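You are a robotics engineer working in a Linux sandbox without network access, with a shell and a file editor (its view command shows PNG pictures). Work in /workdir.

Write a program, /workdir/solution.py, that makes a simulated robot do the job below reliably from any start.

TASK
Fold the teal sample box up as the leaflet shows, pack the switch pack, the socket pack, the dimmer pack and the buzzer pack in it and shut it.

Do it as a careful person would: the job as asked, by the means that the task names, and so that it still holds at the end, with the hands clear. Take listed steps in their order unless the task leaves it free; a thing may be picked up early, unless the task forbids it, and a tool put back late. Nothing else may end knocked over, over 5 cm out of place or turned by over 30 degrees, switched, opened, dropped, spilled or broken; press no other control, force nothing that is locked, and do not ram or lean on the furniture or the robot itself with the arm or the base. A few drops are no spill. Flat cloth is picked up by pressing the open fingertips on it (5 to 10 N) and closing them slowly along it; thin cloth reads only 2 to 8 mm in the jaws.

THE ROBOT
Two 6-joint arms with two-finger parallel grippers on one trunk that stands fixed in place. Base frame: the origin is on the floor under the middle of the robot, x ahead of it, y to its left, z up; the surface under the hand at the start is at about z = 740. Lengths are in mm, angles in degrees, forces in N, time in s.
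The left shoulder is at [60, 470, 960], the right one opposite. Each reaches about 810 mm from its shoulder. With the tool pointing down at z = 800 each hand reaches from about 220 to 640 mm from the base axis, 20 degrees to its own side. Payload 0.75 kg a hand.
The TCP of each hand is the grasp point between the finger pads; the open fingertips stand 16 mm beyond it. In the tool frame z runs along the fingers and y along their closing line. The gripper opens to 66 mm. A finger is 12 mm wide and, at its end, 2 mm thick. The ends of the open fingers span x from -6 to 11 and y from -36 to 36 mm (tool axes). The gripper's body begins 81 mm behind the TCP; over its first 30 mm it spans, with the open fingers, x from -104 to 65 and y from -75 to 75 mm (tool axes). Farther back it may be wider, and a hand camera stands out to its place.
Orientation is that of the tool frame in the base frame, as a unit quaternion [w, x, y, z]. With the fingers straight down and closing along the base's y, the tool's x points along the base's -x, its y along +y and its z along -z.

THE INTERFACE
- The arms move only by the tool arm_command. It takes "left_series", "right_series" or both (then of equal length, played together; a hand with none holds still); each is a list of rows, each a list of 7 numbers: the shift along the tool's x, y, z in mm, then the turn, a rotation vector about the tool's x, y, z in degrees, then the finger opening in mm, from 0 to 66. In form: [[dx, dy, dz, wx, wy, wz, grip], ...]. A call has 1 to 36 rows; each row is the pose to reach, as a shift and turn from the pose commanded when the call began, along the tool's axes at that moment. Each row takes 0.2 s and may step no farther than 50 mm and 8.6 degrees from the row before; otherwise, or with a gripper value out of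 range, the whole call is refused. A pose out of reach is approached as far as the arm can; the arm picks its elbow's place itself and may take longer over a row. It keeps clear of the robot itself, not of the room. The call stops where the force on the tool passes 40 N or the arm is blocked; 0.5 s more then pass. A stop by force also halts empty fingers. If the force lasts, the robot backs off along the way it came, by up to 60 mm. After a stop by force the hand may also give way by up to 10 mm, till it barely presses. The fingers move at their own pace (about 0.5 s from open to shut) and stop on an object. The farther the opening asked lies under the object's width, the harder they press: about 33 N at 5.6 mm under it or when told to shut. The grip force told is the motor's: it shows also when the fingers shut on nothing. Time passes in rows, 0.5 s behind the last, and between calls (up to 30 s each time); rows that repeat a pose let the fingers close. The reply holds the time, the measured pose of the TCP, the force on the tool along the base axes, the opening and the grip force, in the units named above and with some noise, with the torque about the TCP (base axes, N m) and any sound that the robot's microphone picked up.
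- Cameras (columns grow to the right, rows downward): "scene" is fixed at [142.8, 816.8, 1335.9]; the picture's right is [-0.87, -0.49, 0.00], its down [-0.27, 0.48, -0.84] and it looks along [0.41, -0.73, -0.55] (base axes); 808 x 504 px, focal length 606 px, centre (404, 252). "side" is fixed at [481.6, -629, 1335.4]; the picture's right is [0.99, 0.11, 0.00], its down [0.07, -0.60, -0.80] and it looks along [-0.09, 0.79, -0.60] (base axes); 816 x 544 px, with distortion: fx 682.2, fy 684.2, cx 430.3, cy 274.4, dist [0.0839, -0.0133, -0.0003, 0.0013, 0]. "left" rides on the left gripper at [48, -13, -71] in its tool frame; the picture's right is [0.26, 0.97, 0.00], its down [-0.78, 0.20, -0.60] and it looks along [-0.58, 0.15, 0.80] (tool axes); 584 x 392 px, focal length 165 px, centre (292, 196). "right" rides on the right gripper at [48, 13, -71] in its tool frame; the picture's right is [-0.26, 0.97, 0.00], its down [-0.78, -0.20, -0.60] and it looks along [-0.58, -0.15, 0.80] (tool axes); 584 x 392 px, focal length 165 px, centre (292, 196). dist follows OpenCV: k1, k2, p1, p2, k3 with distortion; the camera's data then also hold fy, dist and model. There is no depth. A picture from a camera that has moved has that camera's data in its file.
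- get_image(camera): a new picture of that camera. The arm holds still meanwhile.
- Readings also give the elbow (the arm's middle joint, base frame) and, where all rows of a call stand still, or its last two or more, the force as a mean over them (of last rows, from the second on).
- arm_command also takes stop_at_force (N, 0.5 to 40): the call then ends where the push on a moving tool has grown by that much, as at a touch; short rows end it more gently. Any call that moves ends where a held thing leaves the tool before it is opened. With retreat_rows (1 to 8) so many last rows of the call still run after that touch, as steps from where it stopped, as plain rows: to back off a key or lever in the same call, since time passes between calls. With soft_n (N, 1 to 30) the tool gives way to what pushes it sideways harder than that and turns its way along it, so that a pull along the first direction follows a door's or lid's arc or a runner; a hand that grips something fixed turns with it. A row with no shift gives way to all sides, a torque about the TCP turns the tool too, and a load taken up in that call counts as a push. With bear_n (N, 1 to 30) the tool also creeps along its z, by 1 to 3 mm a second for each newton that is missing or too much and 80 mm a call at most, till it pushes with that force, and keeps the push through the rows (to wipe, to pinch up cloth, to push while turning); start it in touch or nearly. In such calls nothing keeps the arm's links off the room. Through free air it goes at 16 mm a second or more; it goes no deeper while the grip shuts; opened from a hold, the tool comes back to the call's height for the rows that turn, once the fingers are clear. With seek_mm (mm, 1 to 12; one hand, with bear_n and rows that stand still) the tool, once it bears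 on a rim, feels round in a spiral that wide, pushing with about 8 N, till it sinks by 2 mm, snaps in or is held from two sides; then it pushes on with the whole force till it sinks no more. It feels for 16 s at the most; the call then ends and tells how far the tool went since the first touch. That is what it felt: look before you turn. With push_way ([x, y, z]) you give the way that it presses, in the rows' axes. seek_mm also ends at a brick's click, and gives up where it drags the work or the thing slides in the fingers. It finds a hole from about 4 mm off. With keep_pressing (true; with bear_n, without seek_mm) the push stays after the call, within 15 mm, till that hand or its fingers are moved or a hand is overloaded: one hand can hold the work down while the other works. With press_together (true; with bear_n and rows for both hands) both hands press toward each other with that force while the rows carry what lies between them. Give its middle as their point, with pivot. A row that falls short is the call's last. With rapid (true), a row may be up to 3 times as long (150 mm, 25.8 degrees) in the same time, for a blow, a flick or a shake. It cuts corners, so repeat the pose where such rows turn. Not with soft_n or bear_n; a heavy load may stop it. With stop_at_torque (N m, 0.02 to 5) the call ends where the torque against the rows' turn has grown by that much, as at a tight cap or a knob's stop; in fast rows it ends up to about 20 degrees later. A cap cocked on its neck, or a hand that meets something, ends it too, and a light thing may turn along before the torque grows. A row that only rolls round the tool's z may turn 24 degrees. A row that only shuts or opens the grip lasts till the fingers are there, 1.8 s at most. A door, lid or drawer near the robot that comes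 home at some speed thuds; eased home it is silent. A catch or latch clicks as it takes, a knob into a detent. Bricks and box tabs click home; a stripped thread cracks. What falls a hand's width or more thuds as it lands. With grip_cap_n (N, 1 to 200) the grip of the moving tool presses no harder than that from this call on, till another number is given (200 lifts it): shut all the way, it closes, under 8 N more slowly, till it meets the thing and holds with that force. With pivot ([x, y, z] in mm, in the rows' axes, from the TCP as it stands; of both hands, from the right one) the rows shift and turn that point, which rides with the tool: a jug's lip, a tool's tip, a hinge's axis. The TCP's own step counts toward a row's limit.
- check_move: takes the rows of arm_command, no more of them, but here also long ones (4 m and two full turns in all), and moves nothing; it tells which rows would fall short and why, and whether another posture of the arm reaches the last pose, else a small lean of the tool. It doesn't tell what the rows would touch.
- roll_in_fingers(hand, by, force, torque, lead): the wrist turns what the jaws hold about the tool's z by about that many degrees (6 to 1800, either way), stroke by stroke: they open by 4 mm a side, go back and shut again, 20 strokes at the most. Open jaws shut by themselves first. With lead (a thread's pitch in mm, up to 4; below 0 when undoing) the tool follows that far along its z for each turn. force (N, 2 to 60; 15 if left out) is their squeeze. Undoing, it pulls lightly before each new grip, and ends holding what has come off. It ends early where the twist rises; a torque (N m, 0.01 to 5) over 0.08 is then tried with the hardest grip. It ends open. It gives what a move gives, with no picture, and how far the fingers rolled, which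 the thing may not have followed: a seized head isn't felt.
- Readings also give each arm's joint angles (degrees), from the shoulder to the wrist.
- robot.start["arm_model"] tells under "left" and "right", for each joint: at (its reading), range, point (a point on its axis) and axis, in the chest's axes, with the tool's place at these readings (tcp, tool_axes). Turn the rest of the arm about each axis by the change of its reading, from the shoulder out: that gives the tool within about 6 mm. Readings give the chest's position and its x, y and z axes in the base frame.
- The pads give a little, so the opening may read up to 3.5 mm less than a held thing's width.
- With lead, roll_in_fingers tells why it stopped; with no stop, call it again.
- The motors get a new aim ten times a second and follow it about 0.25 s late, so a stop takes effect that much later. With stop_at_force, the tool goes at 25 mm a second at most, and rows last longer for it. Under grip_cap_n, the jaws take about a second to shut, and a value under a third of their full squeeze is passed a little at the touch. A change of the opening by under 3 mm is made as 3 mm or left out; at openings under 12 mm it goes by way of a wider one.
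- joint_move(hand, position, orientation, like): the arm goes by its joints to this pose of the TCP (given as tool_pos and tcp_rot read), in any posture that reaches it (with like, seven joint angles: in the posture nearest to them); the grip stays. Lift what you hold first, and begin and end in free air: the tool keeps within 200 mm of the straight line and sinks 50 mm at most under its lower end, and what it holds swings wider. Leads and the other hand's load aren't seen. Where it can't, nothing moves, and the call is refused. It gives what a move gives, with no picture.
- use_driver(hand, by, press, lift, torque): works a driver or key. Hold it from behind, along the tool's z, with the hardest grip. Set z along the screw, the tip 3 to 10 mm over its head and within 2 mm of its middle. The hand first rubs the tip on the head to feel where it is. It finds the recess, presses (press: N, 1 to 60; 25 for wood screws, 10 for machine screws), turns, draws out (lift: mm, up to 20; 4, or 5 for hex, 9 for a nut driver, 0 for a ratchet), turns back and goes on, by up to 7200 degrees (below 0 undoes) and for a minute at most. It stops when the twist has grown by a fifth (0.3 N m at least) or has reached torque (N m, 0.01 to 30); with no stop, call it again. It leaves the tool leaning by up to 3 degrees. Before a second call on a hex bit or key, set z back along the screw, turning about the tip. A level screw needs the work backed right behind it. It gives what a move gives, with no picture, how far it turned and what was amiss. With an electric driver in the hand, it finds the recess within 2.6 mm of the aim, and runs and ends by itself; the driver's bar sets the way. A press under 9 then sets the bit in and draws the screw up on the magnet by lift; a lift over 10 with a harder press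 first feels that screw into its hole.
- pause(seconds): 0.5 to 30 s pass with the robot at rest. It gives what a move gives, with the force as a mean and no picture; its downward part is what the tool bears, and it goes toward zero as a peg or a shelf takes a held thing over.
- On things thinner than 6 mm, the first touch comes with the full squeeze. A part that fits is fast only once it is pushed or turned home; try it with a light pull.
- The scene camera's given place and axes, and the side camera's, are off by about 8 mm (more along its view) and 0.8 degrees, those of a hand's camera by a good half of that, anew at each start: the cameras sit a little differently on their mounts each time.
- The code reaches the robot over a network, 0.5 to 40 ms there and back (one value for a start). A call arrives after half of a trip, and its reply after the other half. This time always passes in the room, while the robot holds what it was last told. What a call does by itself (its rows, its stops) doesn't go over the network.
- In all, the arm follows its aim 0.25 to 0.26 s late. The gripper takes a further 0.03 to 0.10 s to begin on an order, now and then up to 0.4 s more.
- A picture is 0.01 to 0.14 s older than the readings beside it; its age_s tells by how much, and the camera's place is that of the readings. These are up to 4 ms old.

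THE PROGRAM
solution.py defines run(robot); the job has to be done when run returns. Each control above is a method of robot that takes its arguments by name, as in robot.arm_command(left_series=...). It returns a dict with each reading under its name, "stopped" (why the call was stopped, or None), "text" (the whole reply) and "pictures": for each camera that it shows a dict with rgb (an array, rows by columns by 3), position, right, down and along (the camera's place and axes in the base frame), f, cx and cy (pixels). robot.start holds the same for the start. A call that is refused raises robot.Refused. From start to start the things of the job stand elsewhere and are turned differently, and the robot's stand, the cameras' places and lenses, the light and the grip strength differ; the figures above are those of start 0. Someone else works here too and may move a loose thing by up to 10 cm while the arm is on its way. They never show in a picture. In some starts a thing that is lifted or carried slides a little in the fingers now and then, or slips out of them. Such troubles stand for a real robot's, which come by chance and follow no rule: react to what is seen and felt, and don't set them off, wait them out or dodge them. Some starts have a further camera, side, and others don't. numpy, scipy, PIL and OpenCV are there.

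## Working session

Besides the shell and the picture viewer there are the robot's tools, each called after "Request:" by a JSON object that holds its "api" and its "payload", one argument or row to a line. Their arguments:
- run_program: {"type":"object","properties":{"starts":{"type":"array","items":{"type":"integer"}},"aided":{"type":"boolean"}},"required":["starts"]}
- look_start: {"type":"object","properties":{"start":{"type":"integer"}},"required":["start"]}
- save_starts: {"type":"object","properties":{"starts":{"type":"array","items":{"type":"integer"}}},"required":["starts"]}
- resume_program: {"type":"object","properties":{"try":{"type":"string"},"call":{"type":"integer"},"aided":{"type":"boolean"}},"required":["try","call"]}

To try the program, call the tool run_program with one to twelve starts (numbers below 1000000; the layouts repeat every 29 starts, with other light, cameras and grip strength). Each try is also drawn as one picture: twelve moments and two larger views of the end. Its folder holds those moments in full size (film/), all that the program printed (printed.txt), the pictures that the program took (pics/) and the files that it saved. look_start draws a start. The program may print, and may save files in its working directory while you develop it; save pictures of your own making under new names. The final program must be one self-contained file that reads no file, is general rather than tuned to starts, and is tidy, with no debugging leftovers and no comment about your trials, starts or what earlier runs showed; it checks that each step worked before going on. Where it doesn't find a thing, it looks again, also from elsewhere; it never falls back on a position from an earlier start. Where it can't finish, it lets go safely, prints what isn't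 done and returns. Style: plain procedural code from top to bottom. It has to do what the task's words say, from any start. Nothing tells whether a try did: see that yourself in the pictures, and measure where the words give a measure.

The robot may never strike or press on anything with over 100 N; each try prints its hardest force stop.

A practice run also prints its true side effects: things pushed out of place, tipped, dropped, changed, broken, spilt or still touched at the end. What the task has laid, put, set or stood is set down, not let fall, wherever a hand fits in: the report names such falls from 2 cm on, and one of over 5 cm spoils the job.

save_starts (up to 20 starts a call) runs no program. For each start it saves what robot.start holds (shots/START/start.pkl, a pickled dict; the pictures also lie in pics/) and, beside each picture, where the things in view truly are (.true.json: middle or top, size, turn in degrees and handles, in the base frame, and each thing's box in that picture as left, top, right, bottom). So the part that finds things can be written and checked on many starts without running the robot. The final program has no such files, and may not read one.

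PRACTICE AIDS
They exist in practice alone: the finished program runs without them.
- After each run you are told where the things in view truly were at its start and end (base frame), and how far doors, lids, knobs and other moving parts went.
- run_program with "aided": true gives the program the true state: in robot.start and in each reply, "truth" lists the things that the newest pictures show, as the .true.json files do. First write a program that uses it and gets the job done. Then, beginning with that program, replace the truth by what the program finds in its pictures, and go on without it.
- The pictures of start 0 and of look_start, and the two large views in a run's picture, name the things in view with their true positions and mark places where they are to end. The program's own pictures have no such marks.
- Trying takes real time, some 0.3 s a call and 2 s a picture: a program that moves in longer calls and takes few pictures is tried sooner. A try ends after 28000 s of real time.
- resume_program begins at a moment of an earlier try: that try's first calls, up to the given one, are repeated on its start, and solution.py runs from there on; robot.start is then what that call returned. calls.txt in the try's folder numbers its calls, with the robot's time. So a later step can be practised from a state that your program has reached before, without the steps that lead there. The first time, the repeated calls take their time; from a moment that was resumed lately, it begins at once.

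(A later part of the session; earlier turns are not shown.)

View /workdir/tmp/a.png

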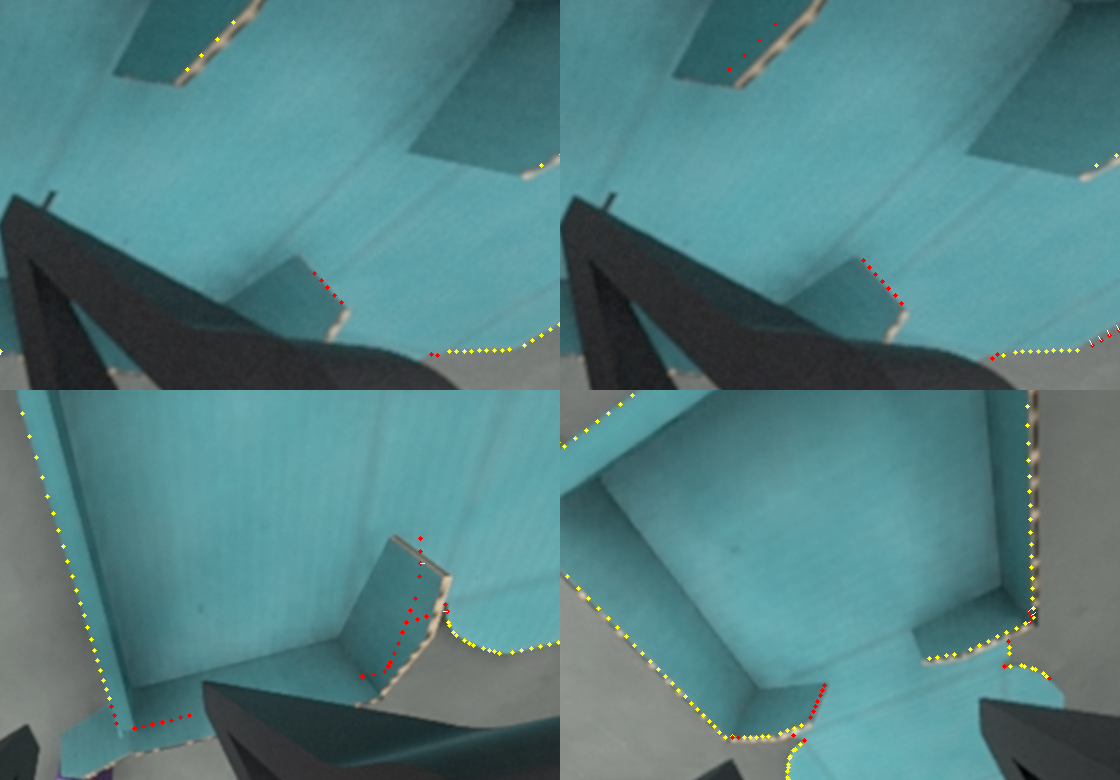

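```bash
cd /workdir/src; wc -l *.py
```

```text
   211 a_base.py
   137 b_move.py
   233 c_model.py
   371 d_see.py
    41 dry.py
   315 e_plan.py
     4 ed.py
   216 f_find.py
   514 g_skill.py
    35 h_main.py
    12 mk.py
    18 ov.py
    25 rv.py
    26 study.py
    83 z_dev.py
  2241 total
```

```bash
cd /workdir/src; cat g_skill.py
```

```text
# ---------------------------------------------------------------- making room

def on_box(pose):
    return placed_pose(pose, S["box"])


def come_to(hand, pose):
    """Bring a hand to a pose over the box and look. False if the box has been moved meanwhile."""
    spot, goal, now = S["box"], on_box(pose), wanted(hand)
    if norm(goal[0] - now[0]) > 50 or norm(log_rot(goal[1] @ now[1].T)) > 25:
        travel(hand, goal)
        see_box(hand)
    return apart(spot, S["box"]) < 20


def pinch(hand, pose, thickest, force):
    """Come down with open jaws and shut them on card. Whether they hold some."""
    go(hand, [on_box(pose)], grip_cap_n=force)
    settle(hand, 1.5)
    go(hand, [on_box(shifted(pose, 0, 0))], hold=4, touching=True)
    return 0.8 < width(hand) < thickest


def carry(name, hand, grip, goal, floor=0):
    """Take a pack to a spot on the table or on the box's floor. False if it has to be planned anew."""
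    spot, size = S["packs"][name], PACK[grip[0] // 90 % 2]
    rest(OTHER[hand])
    travel(hand, placed_pose(pack_pose(grip, 62), spot))
    view = look(hand)
    found = find_pack(view, name)
    if found is None:
        look_for_pack(name)
        return False
    seen = S["packs"][name] = np.r_[found[1][:2], spot[2] + wrap(2 * (found[1][2] - spot[2])) / 2]
    if norm((seen - spot)[:2]) > 20 or abs(seen[2] - spot[2]) > 20:
        return False
    go(hand, [placed_pose(pack_pose(grip, height), seen) for height in (40, 26)], grip_cap_n=12)
    settle(hand)
    go(hand, [placed_pose(pack_pose(grip), seen)])
    reached = norm(tip_of(measured(hand)) - tip_of(wanted(hand))) < 6
    if reached:
        go(hand, [placed_pose(pack_pose(grip, 0, -15), seen)], hold=4, touching=True)
    if not reached or abs(width(hand) - size) > 5:
        go(hand, [placed_pose(pack_pose(grip, height), seen) for height in (0, 0, 0, 62)])
        return False
    p, R, _ = pack_pose(grip)
    S[hand]["cargo"] = (grid((-.5, 0, .5), (-.5, 0, .5), [0]) * PACK - p) @ R
    del S["packs"][name]
    high = 68 if floor else 12
    held = go(hand, [placed_pose(pack_pose(grip, 14, -15), seen)], carrying=True) and travel(
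        hand, placed_pose(pack_pose(grip, high, -15), goal), carrying=True)
    S[hand]["cargo"] = np.zeros((0, 3))
    if abs(width(hand) - size) > 5:
        S["packs"][name] = np.r_[tip_of(measured(hand))[:2], 0]
        go(hand, [shifted(wanted(hand), 50 * EZ, 66)])
        return None
    if not held:
        travel(hand, placed_pose(pack_pose(grip, high, -15), goal), carrying=True)
    go(hand, [placed_pose(pack_pose(grip, floor + 7, -15), goal)], carrying=True)
    go(hand, [placed_pose(pack_pose(grip, floor, -15), goal)], push=-3 * EZ, step=4, carrying=True)
    go(hand, [placed_pose(pack_pose(grip, floor, 8), goal)], hold=2, touching=True)
    go(hand, [placed_pose(pack_pose(grip, height, 8), goal) for height in (floor + 25, 70)])
    S["packs"][name] = np.array(goal)
    return True


def put_aside(name, avoided):
    """Move a pack out of the way of these points."""
    for _ in range(5):
        spots = free_spots(name, avoided)
        price = norm((spots - S["packs"][name])[:, :2]) / 40 + np.clip(260 - norm((spots - S["box"])[:, :2]), 0, 99) / 10
        move = best_carry(name, spots, TABLE_GRIPS, price)
        if move is None:
            break
        done = carry(name, *move)
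        if done:
            return
        if done is None:
            look_for_pack(name)
    raise GiveUp(f"the {name} is in the way and cannot be moved")


def slide_box(struck, legs):
    """Slide the box by a wall along these legs, after clearing the packs from its way."""
    let_up()
    for name in struck:
        put_aside(name, placed_at_each(card_points(S["angles"])[::2], np.concatenate(legs)[::2]).reshape(-1, 3))
    for leg in legs:
        hand, way = wall_grip(leg)
        rest(OTHER[hand])
        if not come_to(hand, wall_pose(way, 36, 65)):
            return
        go(hand, [on_box(wall_pose(way, 36, 50))])
        if pinch(hand, wall_pose(way, 36), 12, 25):
            go(hand, [placed_pose(wall_pose(way), spot) for spot in leg[1:]], step=16, turn=4.5, touching=True)
            tip, R, _ = measured(hand)
            yaw = log_rot(R @ wall_pose(way)[1].T)[2]
            S["box"] = np.r_[(tip - rot(2, yaw) @ wall_pose(way)[0])[:2], yaw]
        go(hand, [on_box(wall_pose(way, 30, height)) for height in (0, 0, 0, 45, 75)])
        see_box(hand)


def make_room(steps, needed=1):
    """Slide the box, if it has a wall to be taken by, till the first so many of these steps have room."""
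    for least in (ROOMY - 3, ENOUGH, ENOUGH, ENOUGH):
        if roomy_steps(steps[:needed], S["box"], least)[0] == needed:
            return
        route = max(S["angles"][name] for name in SIDES) > 65 and not S["angles"]["floor"] > 10 and better_spot(steps)
        if not route or apart(route[1][-1][-1], S["box"]) < 8:
            return
        slide_box(*route)


def plan_for(step):
    """The hand, its way and the other hand's way for a step. Packs that are in the way are put aside."""
    if S["plan"] is None or S["plan"][0] != step or apart(S["plan"][1], S["box"]) > 20:
        make_room(WORK[WORK.index(step):WORK.index("roll") + 1] or WORK[WORK.index(step):])
        for _ in range(4):
            way = best_way(step, S["box"], S["packs"])
            tight = way or best_way(step, S["box"], (), 0)
            if tight is None:
                raise GiveUp(f"no hand reaches the box for the {step}")
            balls = stroke_balls(step, *tight[2:])
            gaps = {name: (pack_distance(balls, spot) - RADII[:balls.shape[1]]).min()
                    for name, spot in S["packs"].items()}
            if way or min(gaps.values(), default=0) >= 0:
                break
            let_up()
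            put_aside(min(gaps, key=gaps.get), balls.reshape(-1, 3))
        S["plan"] = step, S["box"], tight[2:]
    hand, way, helper = S["plan"][2]
    if S["holding"] != (OTHER[hand], helper):
        let_up()
    if helper is None:
        rest(OTHER[hand])
    return hand, way, helper


def hold_down(hand, way, pose_at, force):
    """Let a hand press the box on the table; pose_at gives its pose at a height. False if the box has been moved."""
    if S["holding"] != (hand, way):
        if not come_to(hand, pose_at(75)):
            return False
        go(hand, [on_box(pose_at(60)), on_box(pose_at(5))])
        settle(hand, 1.5)
    if not np.any(S[hand]["load"]):
        go(hand, [on_box(pose_at(1))], push=-force * EZ)
    S["holding"] = hand, way
    return True


def make_way(hand, helper_pose):
    """Send the working hand away if it is where the helping hand has to go."""
    if not is_holding(OTHER[hand]):
        poses = stacked([on_box(helper_pose), on_box(shifted(helper_pose, 75 * EZ))])
        if ball_gap(arm_balls(OTHER[hand], *poses), arm_balls(hand, *wanted(hand))) < 15:
            rest(hand)


# ---------------------------------------------------------------- folding

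# For each lever-folded panel: how far a stroke goes, the rest angle wanted and the least one.
LEVERED = {"left side": (136, 81, 72), "right side": (136, 81, 72), "inner wall": (112, 50, 42),
           "left wing": (172, 94, 90), "right wing": (172, 94, 90), "flap": (110, 56, 50)}


def lever(name, hand, way, start, end):
    """One stroke: a fingertip pins the card beside the crease while the other lifts the panel's edge over it."""
    inset, rows = lever_stroke(name, start, end)
    out = rot(2, S["box"][2]) @ PANELS[name][2]
    hard = rows[-1][0] > 95 or (name == "inner wall" and start >= 12)

    def pose(height, tilt, opening, squeeze=0, back=0):
        return on_box(lever_pose(name, way, inset + back, height, tilt, opening, squeeze))

    _, tilt, gap = rows[0]
    edge, span = LENGTH[name] * sin(start), min(66, gap + 5) if start < 12 else 66
    spare = min(60 - LENGTH[name] * cos(start) - 1.5 * sin(start) - inset, 0)
    go(hand, [pose(edge + 14, tilt, span, back=spare * (start > 20))], grip_cap_n=14 if hard else 8, step=35)
    if start > 20:
        settle(hand, 1.5)
        go(hand, [pose(edge - 8, tilt, span, back=spare)])
    for _ in range(3):
        go(hand, [pose(7, tilt, span)], hold=1)
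        settle(hand)
        go(hand, [pose(4, tilt, span, back=0.5)], push=-10 * EZ)
        go(hand, [pose(4, tilt, gap, 5)], push=-10 * EZ - 2 * out, hold=2)
        if start >= 8 or -4 < width(hand) - gap < 2.5:
            break
        go(hand, [pose(8, tilt, width(hand))])
        tilt += 0.7 * np.sign(width(hand) - gap)
    rows = rows[:0:-4][::-1]
    go(hand, [pose(4, *row[1:], 4) for row in rows], push=-(16 if hard else 14) * EZ - 3 * out)
    reached = atan(measured(hand)[1][:, 2] @ out, -measured(hand)[1][2, 2]), width(hand)
    rows = [row for row in rows if row[1] < reached[0] + 4 and row[2] > reached[1] - 8] or rows[:1]
    back = [row for row in rows[::-2] if row[0] > 0.55 * rows[-1][0] + 3] or rows[-1:]
    go(hand, [pose(4, *row[1:]) for row in back], push=-8 * EZ)
    angle, tilt, gap = back[-1]
    wide = min(66, gap + 10)
    go(hand, [pose(8, tilt, gap, -2), pose(9, tilt, wide), pose(9 + 10 * cos(tilt), tilt, wide, back=10 * sin(tilt)),
              pose(LENGTH[name] * sin(angle) + 12, 0, 66), pose(90, 0, 66)])
    return rows[-1][0]


def fold_panel(name):
    """Lever a panel over, stroke by stroke, till it rests far enough up."""
    (end, goal, least), idle = LEVERED[name], 0
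    for _ in range(12):
        start = S["angles"][name]
        if start >= goal or (idle > 1 and start >= least) or idle > 3:
            break
        hand, way, _ = plan_for(name)
        if not come_to(hand, lever_pose(name, way, lever_stroke(name, start, end)[0], 90, 0, 66)):
            continue
        start = max(S["angles"][name], 0)
        expected = max(start, rest_after(lever(name, hand, way, start, min(end, 135) if start < 55 else end)))
        S["angles"][name] = (start + expected) / 2
        see_box(hand, {name: max(6, (expected - start) / 3)})
        idle += S["angles"][name] < start + 1.5
    if S["angles"][name] < least:
        raise GiveUp(f"the {name} does not stay up")


def fold_sides():
    ways = {name: best_way(name, S["box"], (), 0) for name in SIDES}
    for name in sorted(SIDES, key=lambda name: -ways[name][1] if ways[name] and ways[name][1] < ROOMY else (
            -ROOMY if ways[name] else 99)):
        fold_panel(name)


def fold_ear(name):
    """Pinch an ear and turn it far enough in that it rests square to its side."""
    side, goal = PANELS[name][0], 86 if "back" in name else 83
    for attempt in range(6):
        if S["angles"][name] >= goal - 2 * attempt + 2:
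            return
        hand, way, helper = plan_for(name)
        make_way(hand, press_pose(helper))
        if not hold_down(OTHER[hand], helper, lambda height: press_pose(helper, height), 14):
            continue
        if not come_to(hand, ear_pose(name, way, S["angles"][name], 36, 65)):
            continue
        start, leaning = S["angles"][name], PANELS[side][2] * 27 / np.tan(np.radians(S["angles"][side]))
        go(hand, [on_box(shifted(ear_pose(name, way, start, 36, 45), leaning))])
        angle = start
        if pinch(hand, shifted(ear_pose(name, way, start, 36), leaning), 5, 30):
            turned = go(hand, [on_box(ear_pose(name, way, a)) for a in np.arange(start, 173, 6)], hold=1, touching=True)
            angle = 88 if turned else np.clip(ear_angle(name, hand, way), start, 88)
            go(hand, [on_box(ear_pose(name, way, a)) for a in np.linspace(ear_angle(name, hand, way), angle, 12)],
               touching=True)
        go(hand, [on_box(ear_pose(name, way, angle, *row)) for row in ((12, 0), (20, 0), (22, 45), (36, 70))])
        S["angles"][name] = angle * 0.95
        see_box(hand, {name: 8})
    raise GiveUp(f"the {name} does not stay in")


def ear_angle(name, hand, way):
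    """How far the hand that pinches an ear has turned it."""
    angles = np.arange(0, 175, 2)
    return angles[np.argmin([norm(log_rot(on_box(ear_pose(name, way, a))[1] @ measured(hand)[1].T)) for a in angles])]


def lift_front(hand, way):
    """Get the outer fingertip under the root of the inner wall, and crease the front wall by lifting that."""
    inward, poses = rot(2, S["box"][2]) @ EY, [on_box(lift_pose(way, *point)) for point in LIFT]
    go(hand, [shifted(poses[0], 55 * EZ), poses[0]], grip_cap_n=30)
    settle(hand, 1.2)
    go(hand, poses[1:2], touching=True)
    go(hand, poses[1:2], push=4 * inward, hold=1)
    go(hand, poses[2:5], push=5 * inward + 1.5 * EZ, step=5)
    go(hand, poses[5:], push=2 * inward, step=10, hold=1)
    go(hand, [on_box(lift_pose(way, *point)) for point in ((-88, 41), (-105, 37), (-128, 34), (-132, 90))], step=10)


def roll_over(hand, way):
    """Stand the front wall up, and take the inner wall over the ears and down inside. The push it takes, or None."""
    go(hand, [on_box(roll_pose(way, *row)) for row in STAND_UP[:2]], grip_cap_n=30)
    settle(hand, 1.5)
    go(hand, [on_box(roll_pose(way, *row)) for row in STAND_UP[2:]], touching=True, step=12)
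    for attempt in range(3):
        down = [on_box(shifted(roll_pose(way, *row), -2 * attempt * EY)) for row in ROLL_DOWN]
        push = bear(hand, down, 11 + 3 * attempt)
        if push is not None:
            return push
        go(hand, [shifted(down[0], 8 * EZ)], touching=True)
    return None


def squeeze_shut(hand, way, push):
    """Squeeze the inner wall to the front wall till its tabs stand over their slots. Whether they do."""
    for height in (28, 23, 18):
        go(hand, [on_box(front_pose(way, -65.5, height, 0))], push=push - 2 * EZ, hold=9, grip_cap_n=200)
        if width(hand) < 9.8:
            return width(hand) > 5
        go(hand, [on_box(front_pose(way, -63.5, height - 5, 0, width(hand) + 4))], push=push - 3 * EZ, hold=2)
    return False


def seat_tabs(hand, way):
    """While one hand holds the rolled wall together, the other presses on its top till the tabs click home."""
    other, helper = OTHER[hand], best_way("seat", S["box"], (), -6, (hand, way))
    if helper is None:
        return
    go(hand, [measured(hand)[:2] + (0,)], push=-11 * EZ, grip_cap_n=15)
    let_up()
    S["holding"] = hand, way
    S["angles"].update(ROLLED, **{"wall top": 60, "inner wall": 120})
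    travel(other, on_box(seat_pose(helper[4], 30)))
    for aside in (0, -4, 4, -8, 8):
        aside += unplaced(tip_of(measured(hand)), S["box"])[1] + 66
        above, top = (on_box(seat_pose(helper[4], height, aside)) for height in (8, -3))
        go(other, [above])
        settle(other, 1.2)
        go(other, [top], step=4, touching=True)
        for force in (7, 15, 24):
            if S["clicks"] < 2 and tip_of(measured(other))[2] > TABLE + 45:
                go(other, [top], push=-force * EZ, hold=1)
        on_top = tip_of(measured(other))[2] > TABLE + 45
        if on_top and S["clicks"] < 2:
            go(hand, [measured(hand)[:2] + (opening,) for opening in (12, 12, 12, 16, 16)], push=-3 * EZ)
        go(other, [shifted(above, 3 * EZ)])
        if on_top or S["clicks"]:
            break
    go(other, [shifted(above, 30 * EZ), shifted(above, 30 * EZ - 50 * above[1][:, 2])])
    rest(other)
    S["holding"] = None


def roll_front():
    """Stand the front wall up, roll the inner wall over the ears and seat its tabs."""
    for _ in range(9):
        if S["angles"]["front wall"] < 8:
            fold_panel("inner wall")
        hand, way, helper = plan_for("roll")
        make_way(hand, press_pose(helper))
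        if not hold_down(OTHER[hand], helper, lambda height: press_pose(helper, height), 16):
            continue
        if not come_to(hand, lift_pose(way, -168, 85)):
            continue
        if S["angles"]["front wall"] < 25:
            lift_front(hand, way)
            see_box(hand, {"front wall": 8}, [{"front wall": angle} for angle in (0, 28, 44)])
            continue
        S["clicks"] = 0
        push = roll_over(hand, way)
        if push is not None and squeeze_shut(hand, way, push):
            seat_tabs(hand, way)
        p, R, _ = measured(hand)
        go(hand, [(p, R, S[hand]["opening"])], touching=True)
        go(hand, [(p + height * EZ, R, 56) for height in (0, 0, 0, 0, 0, 40, 75)])
        if S["clicks"]:
            S["angles"].update(ROLLED)
        see_box(hand, guesses=[ROLLED] + [{**dict.fromkeys(SIDES, 81), **dict(zip(FRONT, angles))} for angles in (
            (52, 32, 70), (50, 10, 58), (15, 5, 65)) if not S["clicks"]])
        if S["clicks"] and S["angles"]["front wall"] > 80:
            S["angles"].update(ROLLED)
            S["locked"] = tuple(ROLLED)
            return
    raise GiveUp("the front wall's tabs do not click home")


def tip_tray(step, angles):
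    """Take the tray by its front wall, and tip it about the back wall's crease through these angles."""
    for _ in range(4):
        hand, way, _ = plan_for(step)
        if not come_to(hand, tip_up_pose(way, S["angles"]["floor"], 34, 70)):
            continue
        start = S["angles"]["floor"]
        go(hand, [on_box(tip_up_pose(way, start, 34, 50))])
        held = pinch(hand, tip_up_pose(way, start, 34), 11, 200)
        if held:
            for end in angles:
                arc = np.linspace(start, end, int(abs(end - start) / 4) + 2)[1:]
                go(hand, [on_box(shifted(tip_up_pose(way, a), -3 * EZ * (end > start))) for a in arc], touching=True)
                start = end
        go(hand, [on_box(tip_up_pose(way, start, 34, height)) for height in (0, 0, 0, 45, 75)])
        back = max(S["angles"]["back wall"], 33 * held)
        see_box(hand, guesses=[{"floor": 0, "back wall": back}] + [
            {"floor": a, "back wall": a} for a in (26, 34, 42) if start > 0])
        if held:
            return
    raise GiveUp("the tray cannot be tipped")


def fold_back_wall():
    """Crease the back wall by tipping the tray up, and leave the tray tipped so that the lid lies on the table."""
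    see_box(min(HANDS, key=at_rest), dict.fromkeys(EARS[2:], 8))
    for name in EARS[2:]:
        if S["angles"][name] < 83:
            fold_ear(name)
    make_room(["tip up", *LID_PARTS, "tip down"], 5)
    stay = roomy_steps(LID_PARTS, S["box"], ENOUGH)[0] == 3
    tip_tray("tip up", (96, 38 if stay else 0))
    if not stay:
        make_room(["tip down", *LID_PARTS], 4)
        tip_tray("tip down", (38,))
    if S["angles"]["back wall"] < 20:
        raise GiveUp("the back wall does not stay up")


def fold_lid_parts():
    for name in LID_PARTS:
        if S["angles"]["back wall"] - S["angles"]["floor"] > 12:
            tip_tray("tip down", (38,))
        fold_panel(name)
    if S["angles"]["floor"] > 5:
        tip_tray("tip down", (0,))


# ---------------------------------------------------------------- packing and shutting

def lies_in_box(hand, name):
    """Whether the pack is seen on the box's floor."""
    found = find_pack(look(hand), name, CARD)
    return found is not None and (np.abs(unplaced(placed([0, 0, 0], found[1]), S["box"])[:2]) < [60, 45]).all()


def pack_in(name):
    """Put a pack in the box, by way of a spot on the table if no hand reaches both."""
    place = PACK_PLACES[list(PACK_COLOURS).index(name)]
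    if len(S["loose"]) == len(PACK_COLOURS):
        make_room(["pack", "lid"], 2)
    for _ in range(8):
        goals = np.array([[*placed([*place, 0], S["box"])[:2], S["box"][2] + turn] for turn in (0, 180)])
        move, floor = best_carry(name, goals, BOX_GRIPS), CARD
        if move is None:
            spots = free_spots(name)
            onward = np.max([np.where(grip_scores(hand, BOX_GRIPS, goals, name).max(0) > 0,
                                      grip_scores(hand, BOX_GRIPS, spots, name), -99).max(1) for hand in HANDS], 0)
            move, floor = best_carry(name, spots[onward > 14], TABLE_GRIPS, -onward[onward > 14]), 0
        if move is None:
            raise GiveUp(f"no hand reaches the {name}")
        done = carry(name, *move, floor)
        if done is None or (done and floor):
            if lies_in_box(move[0], name) or done:
                S["loose"].remove(name)
                del S["packs"][name]
                return
            look_for_pack(name)
    raise GiveUp(f"the {name} cannot be taken")


def swing_lid(hand, way, helper):
    """Stand the back wall up and swing the lid over, while the other hand keeps the box from sliding."""
    back, lid = S["angles"]["back wall"] - 9, np.clip(S["angles"]["lid"] - 5, 0, 45)
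    along = 110 if back + lid < 55 else 22
    behind = shifted(lid_pose(way, back, lid, along), [0, 40, 0])
    make_way(hand, guide_pose(helper, -75, 35))
    if not come_to(OTHER[hand], guide_pose(helper, -85, 110)):
        return False
    go(OTHER[hand], [on_box(guide_pose(helper, y, z)) for y, z in ((-85, 110), (-82, 35), (-75, 35))])
    S["holding"] = OTHER[hand], helper
    if not come_to(hand, shifted(behind, 95 * EZ)):
        return False
    go(hand, [on_box(behind)])
    rising = [(angle, lid, along) for angle in np.linspace(back, 90, 12)]
    go(hand, [on_box(lid_pose(way, *row)) for row in (*rising, *np.linspace(rising[-1], (90, 55, 58), 11))],
       touching=True)
    go(hand, [on_box(corner_pose(way, 36, 6))], hold=1, touching=True)
    S["holding"] = None
    return tip_of(measured(hand), way[0])[2] < TABLE + 49


def tuck_flap(hand, way, helper):
    """Bring the lid down from its back corner, while the other hand guides the flap in behind the front wall."""
    other = OTHER[hand]
    go(other, [on_box(guide_pose(helper, *point)) for point in ((-90, 45), (-120, 85), (-115, 125))])
    go(hand, [on_box(corner_pose(way, 37))], touching=True)
    go(other, [on_box(guide_pose(helper, -96, 115))])
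    settle(other, 2)
    go(other, [on_box(guide_pose(helper, -48, 82))], step=10, touching=True)
    for tilt, point in ((33, (-50, 73)), (29, (-52, 66)), (25, (-53, 62))):
        go(other, [on_box(guide_pose(helper, *point))], touching=True)
        go(hand, [on_box(corner_pose(way, tilt))], touching=True)
    go(other, [on_box(guide_pose(helper, *point)) for point in ((-100, 75), (-130, 110))])
    go(hand, [on_box(corner_pose(way, 13))], hold=2, touching=True)
    press_lid(hand, way, 14)


def press_lid(hand, way, y):
    """Press the lid home with one fingertip, and come off it gently."""
    go(hand, [on_box(lid_hand(way, y, 52, 4, 66, -1))], push=-3 * EZ, hold=2, step=5)
    go(hand, [on_box(lid_hand(way, y + 2, z, 4, 66, -1)) for z in (53, 54.5, 56, 58, 61, 65, 70, 78) for _ in range(2)],
       touching=True)


def see_lid(hand, way):
    """Look at the lid from behind, where the least gap shows."""
    travel(hand, on_box(shifted(corner_pose(way, 37), [0, 90, 60])))
    see_box(hand, {"lid": 6}, [{"back wall": back, "lid": lid, "flap": flap} for back, lid, flap in (
        (87, 90, 88), (87, 72, 98), (72, 55, 60), (52, 52, 60), (33, 10, 60))])


def shut_lid():
    """Shut the lid, and press it down again till it is seen to stay."""
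    for _ in range(7):
        hand, way, helper = plan_for("lid")
        if S["angles"]["back wall"] + S["angles"]["lid"] < 162:
            if swing_lid(hand, way, helper):
                tuck_flap(hand, way, helper)
                go(hand, [on_box(lid_hand(way, -20, 80, 4, 66, -1))])
                press_lid(hand, way, -20)
                S["angles"].update({"back wall": 87, "lid": 90, "flap": 88})
            elif S["holding"] is None and tip_of(measured(hand))[2] < TABLE + 100:
                go(hand, [shifted(wanted(hand), rot(2, S["box"][2]) @ [0, 25, 30])])
            else:
                continue
        elif come_to(hand, lid_hand(way, -20, 120, 4, 66, -1)):
            go(hand, [on_box(lid_hand(way, -20, 85, 4, 66, -1))])
            press_lid(hand, way, -20)
        see_lid(hand, way)
        if S["angles"]["back wall"] + S["angles"]["lid"] > 174:
            return
    raise GiveUp("the lid does not stay shut")
```

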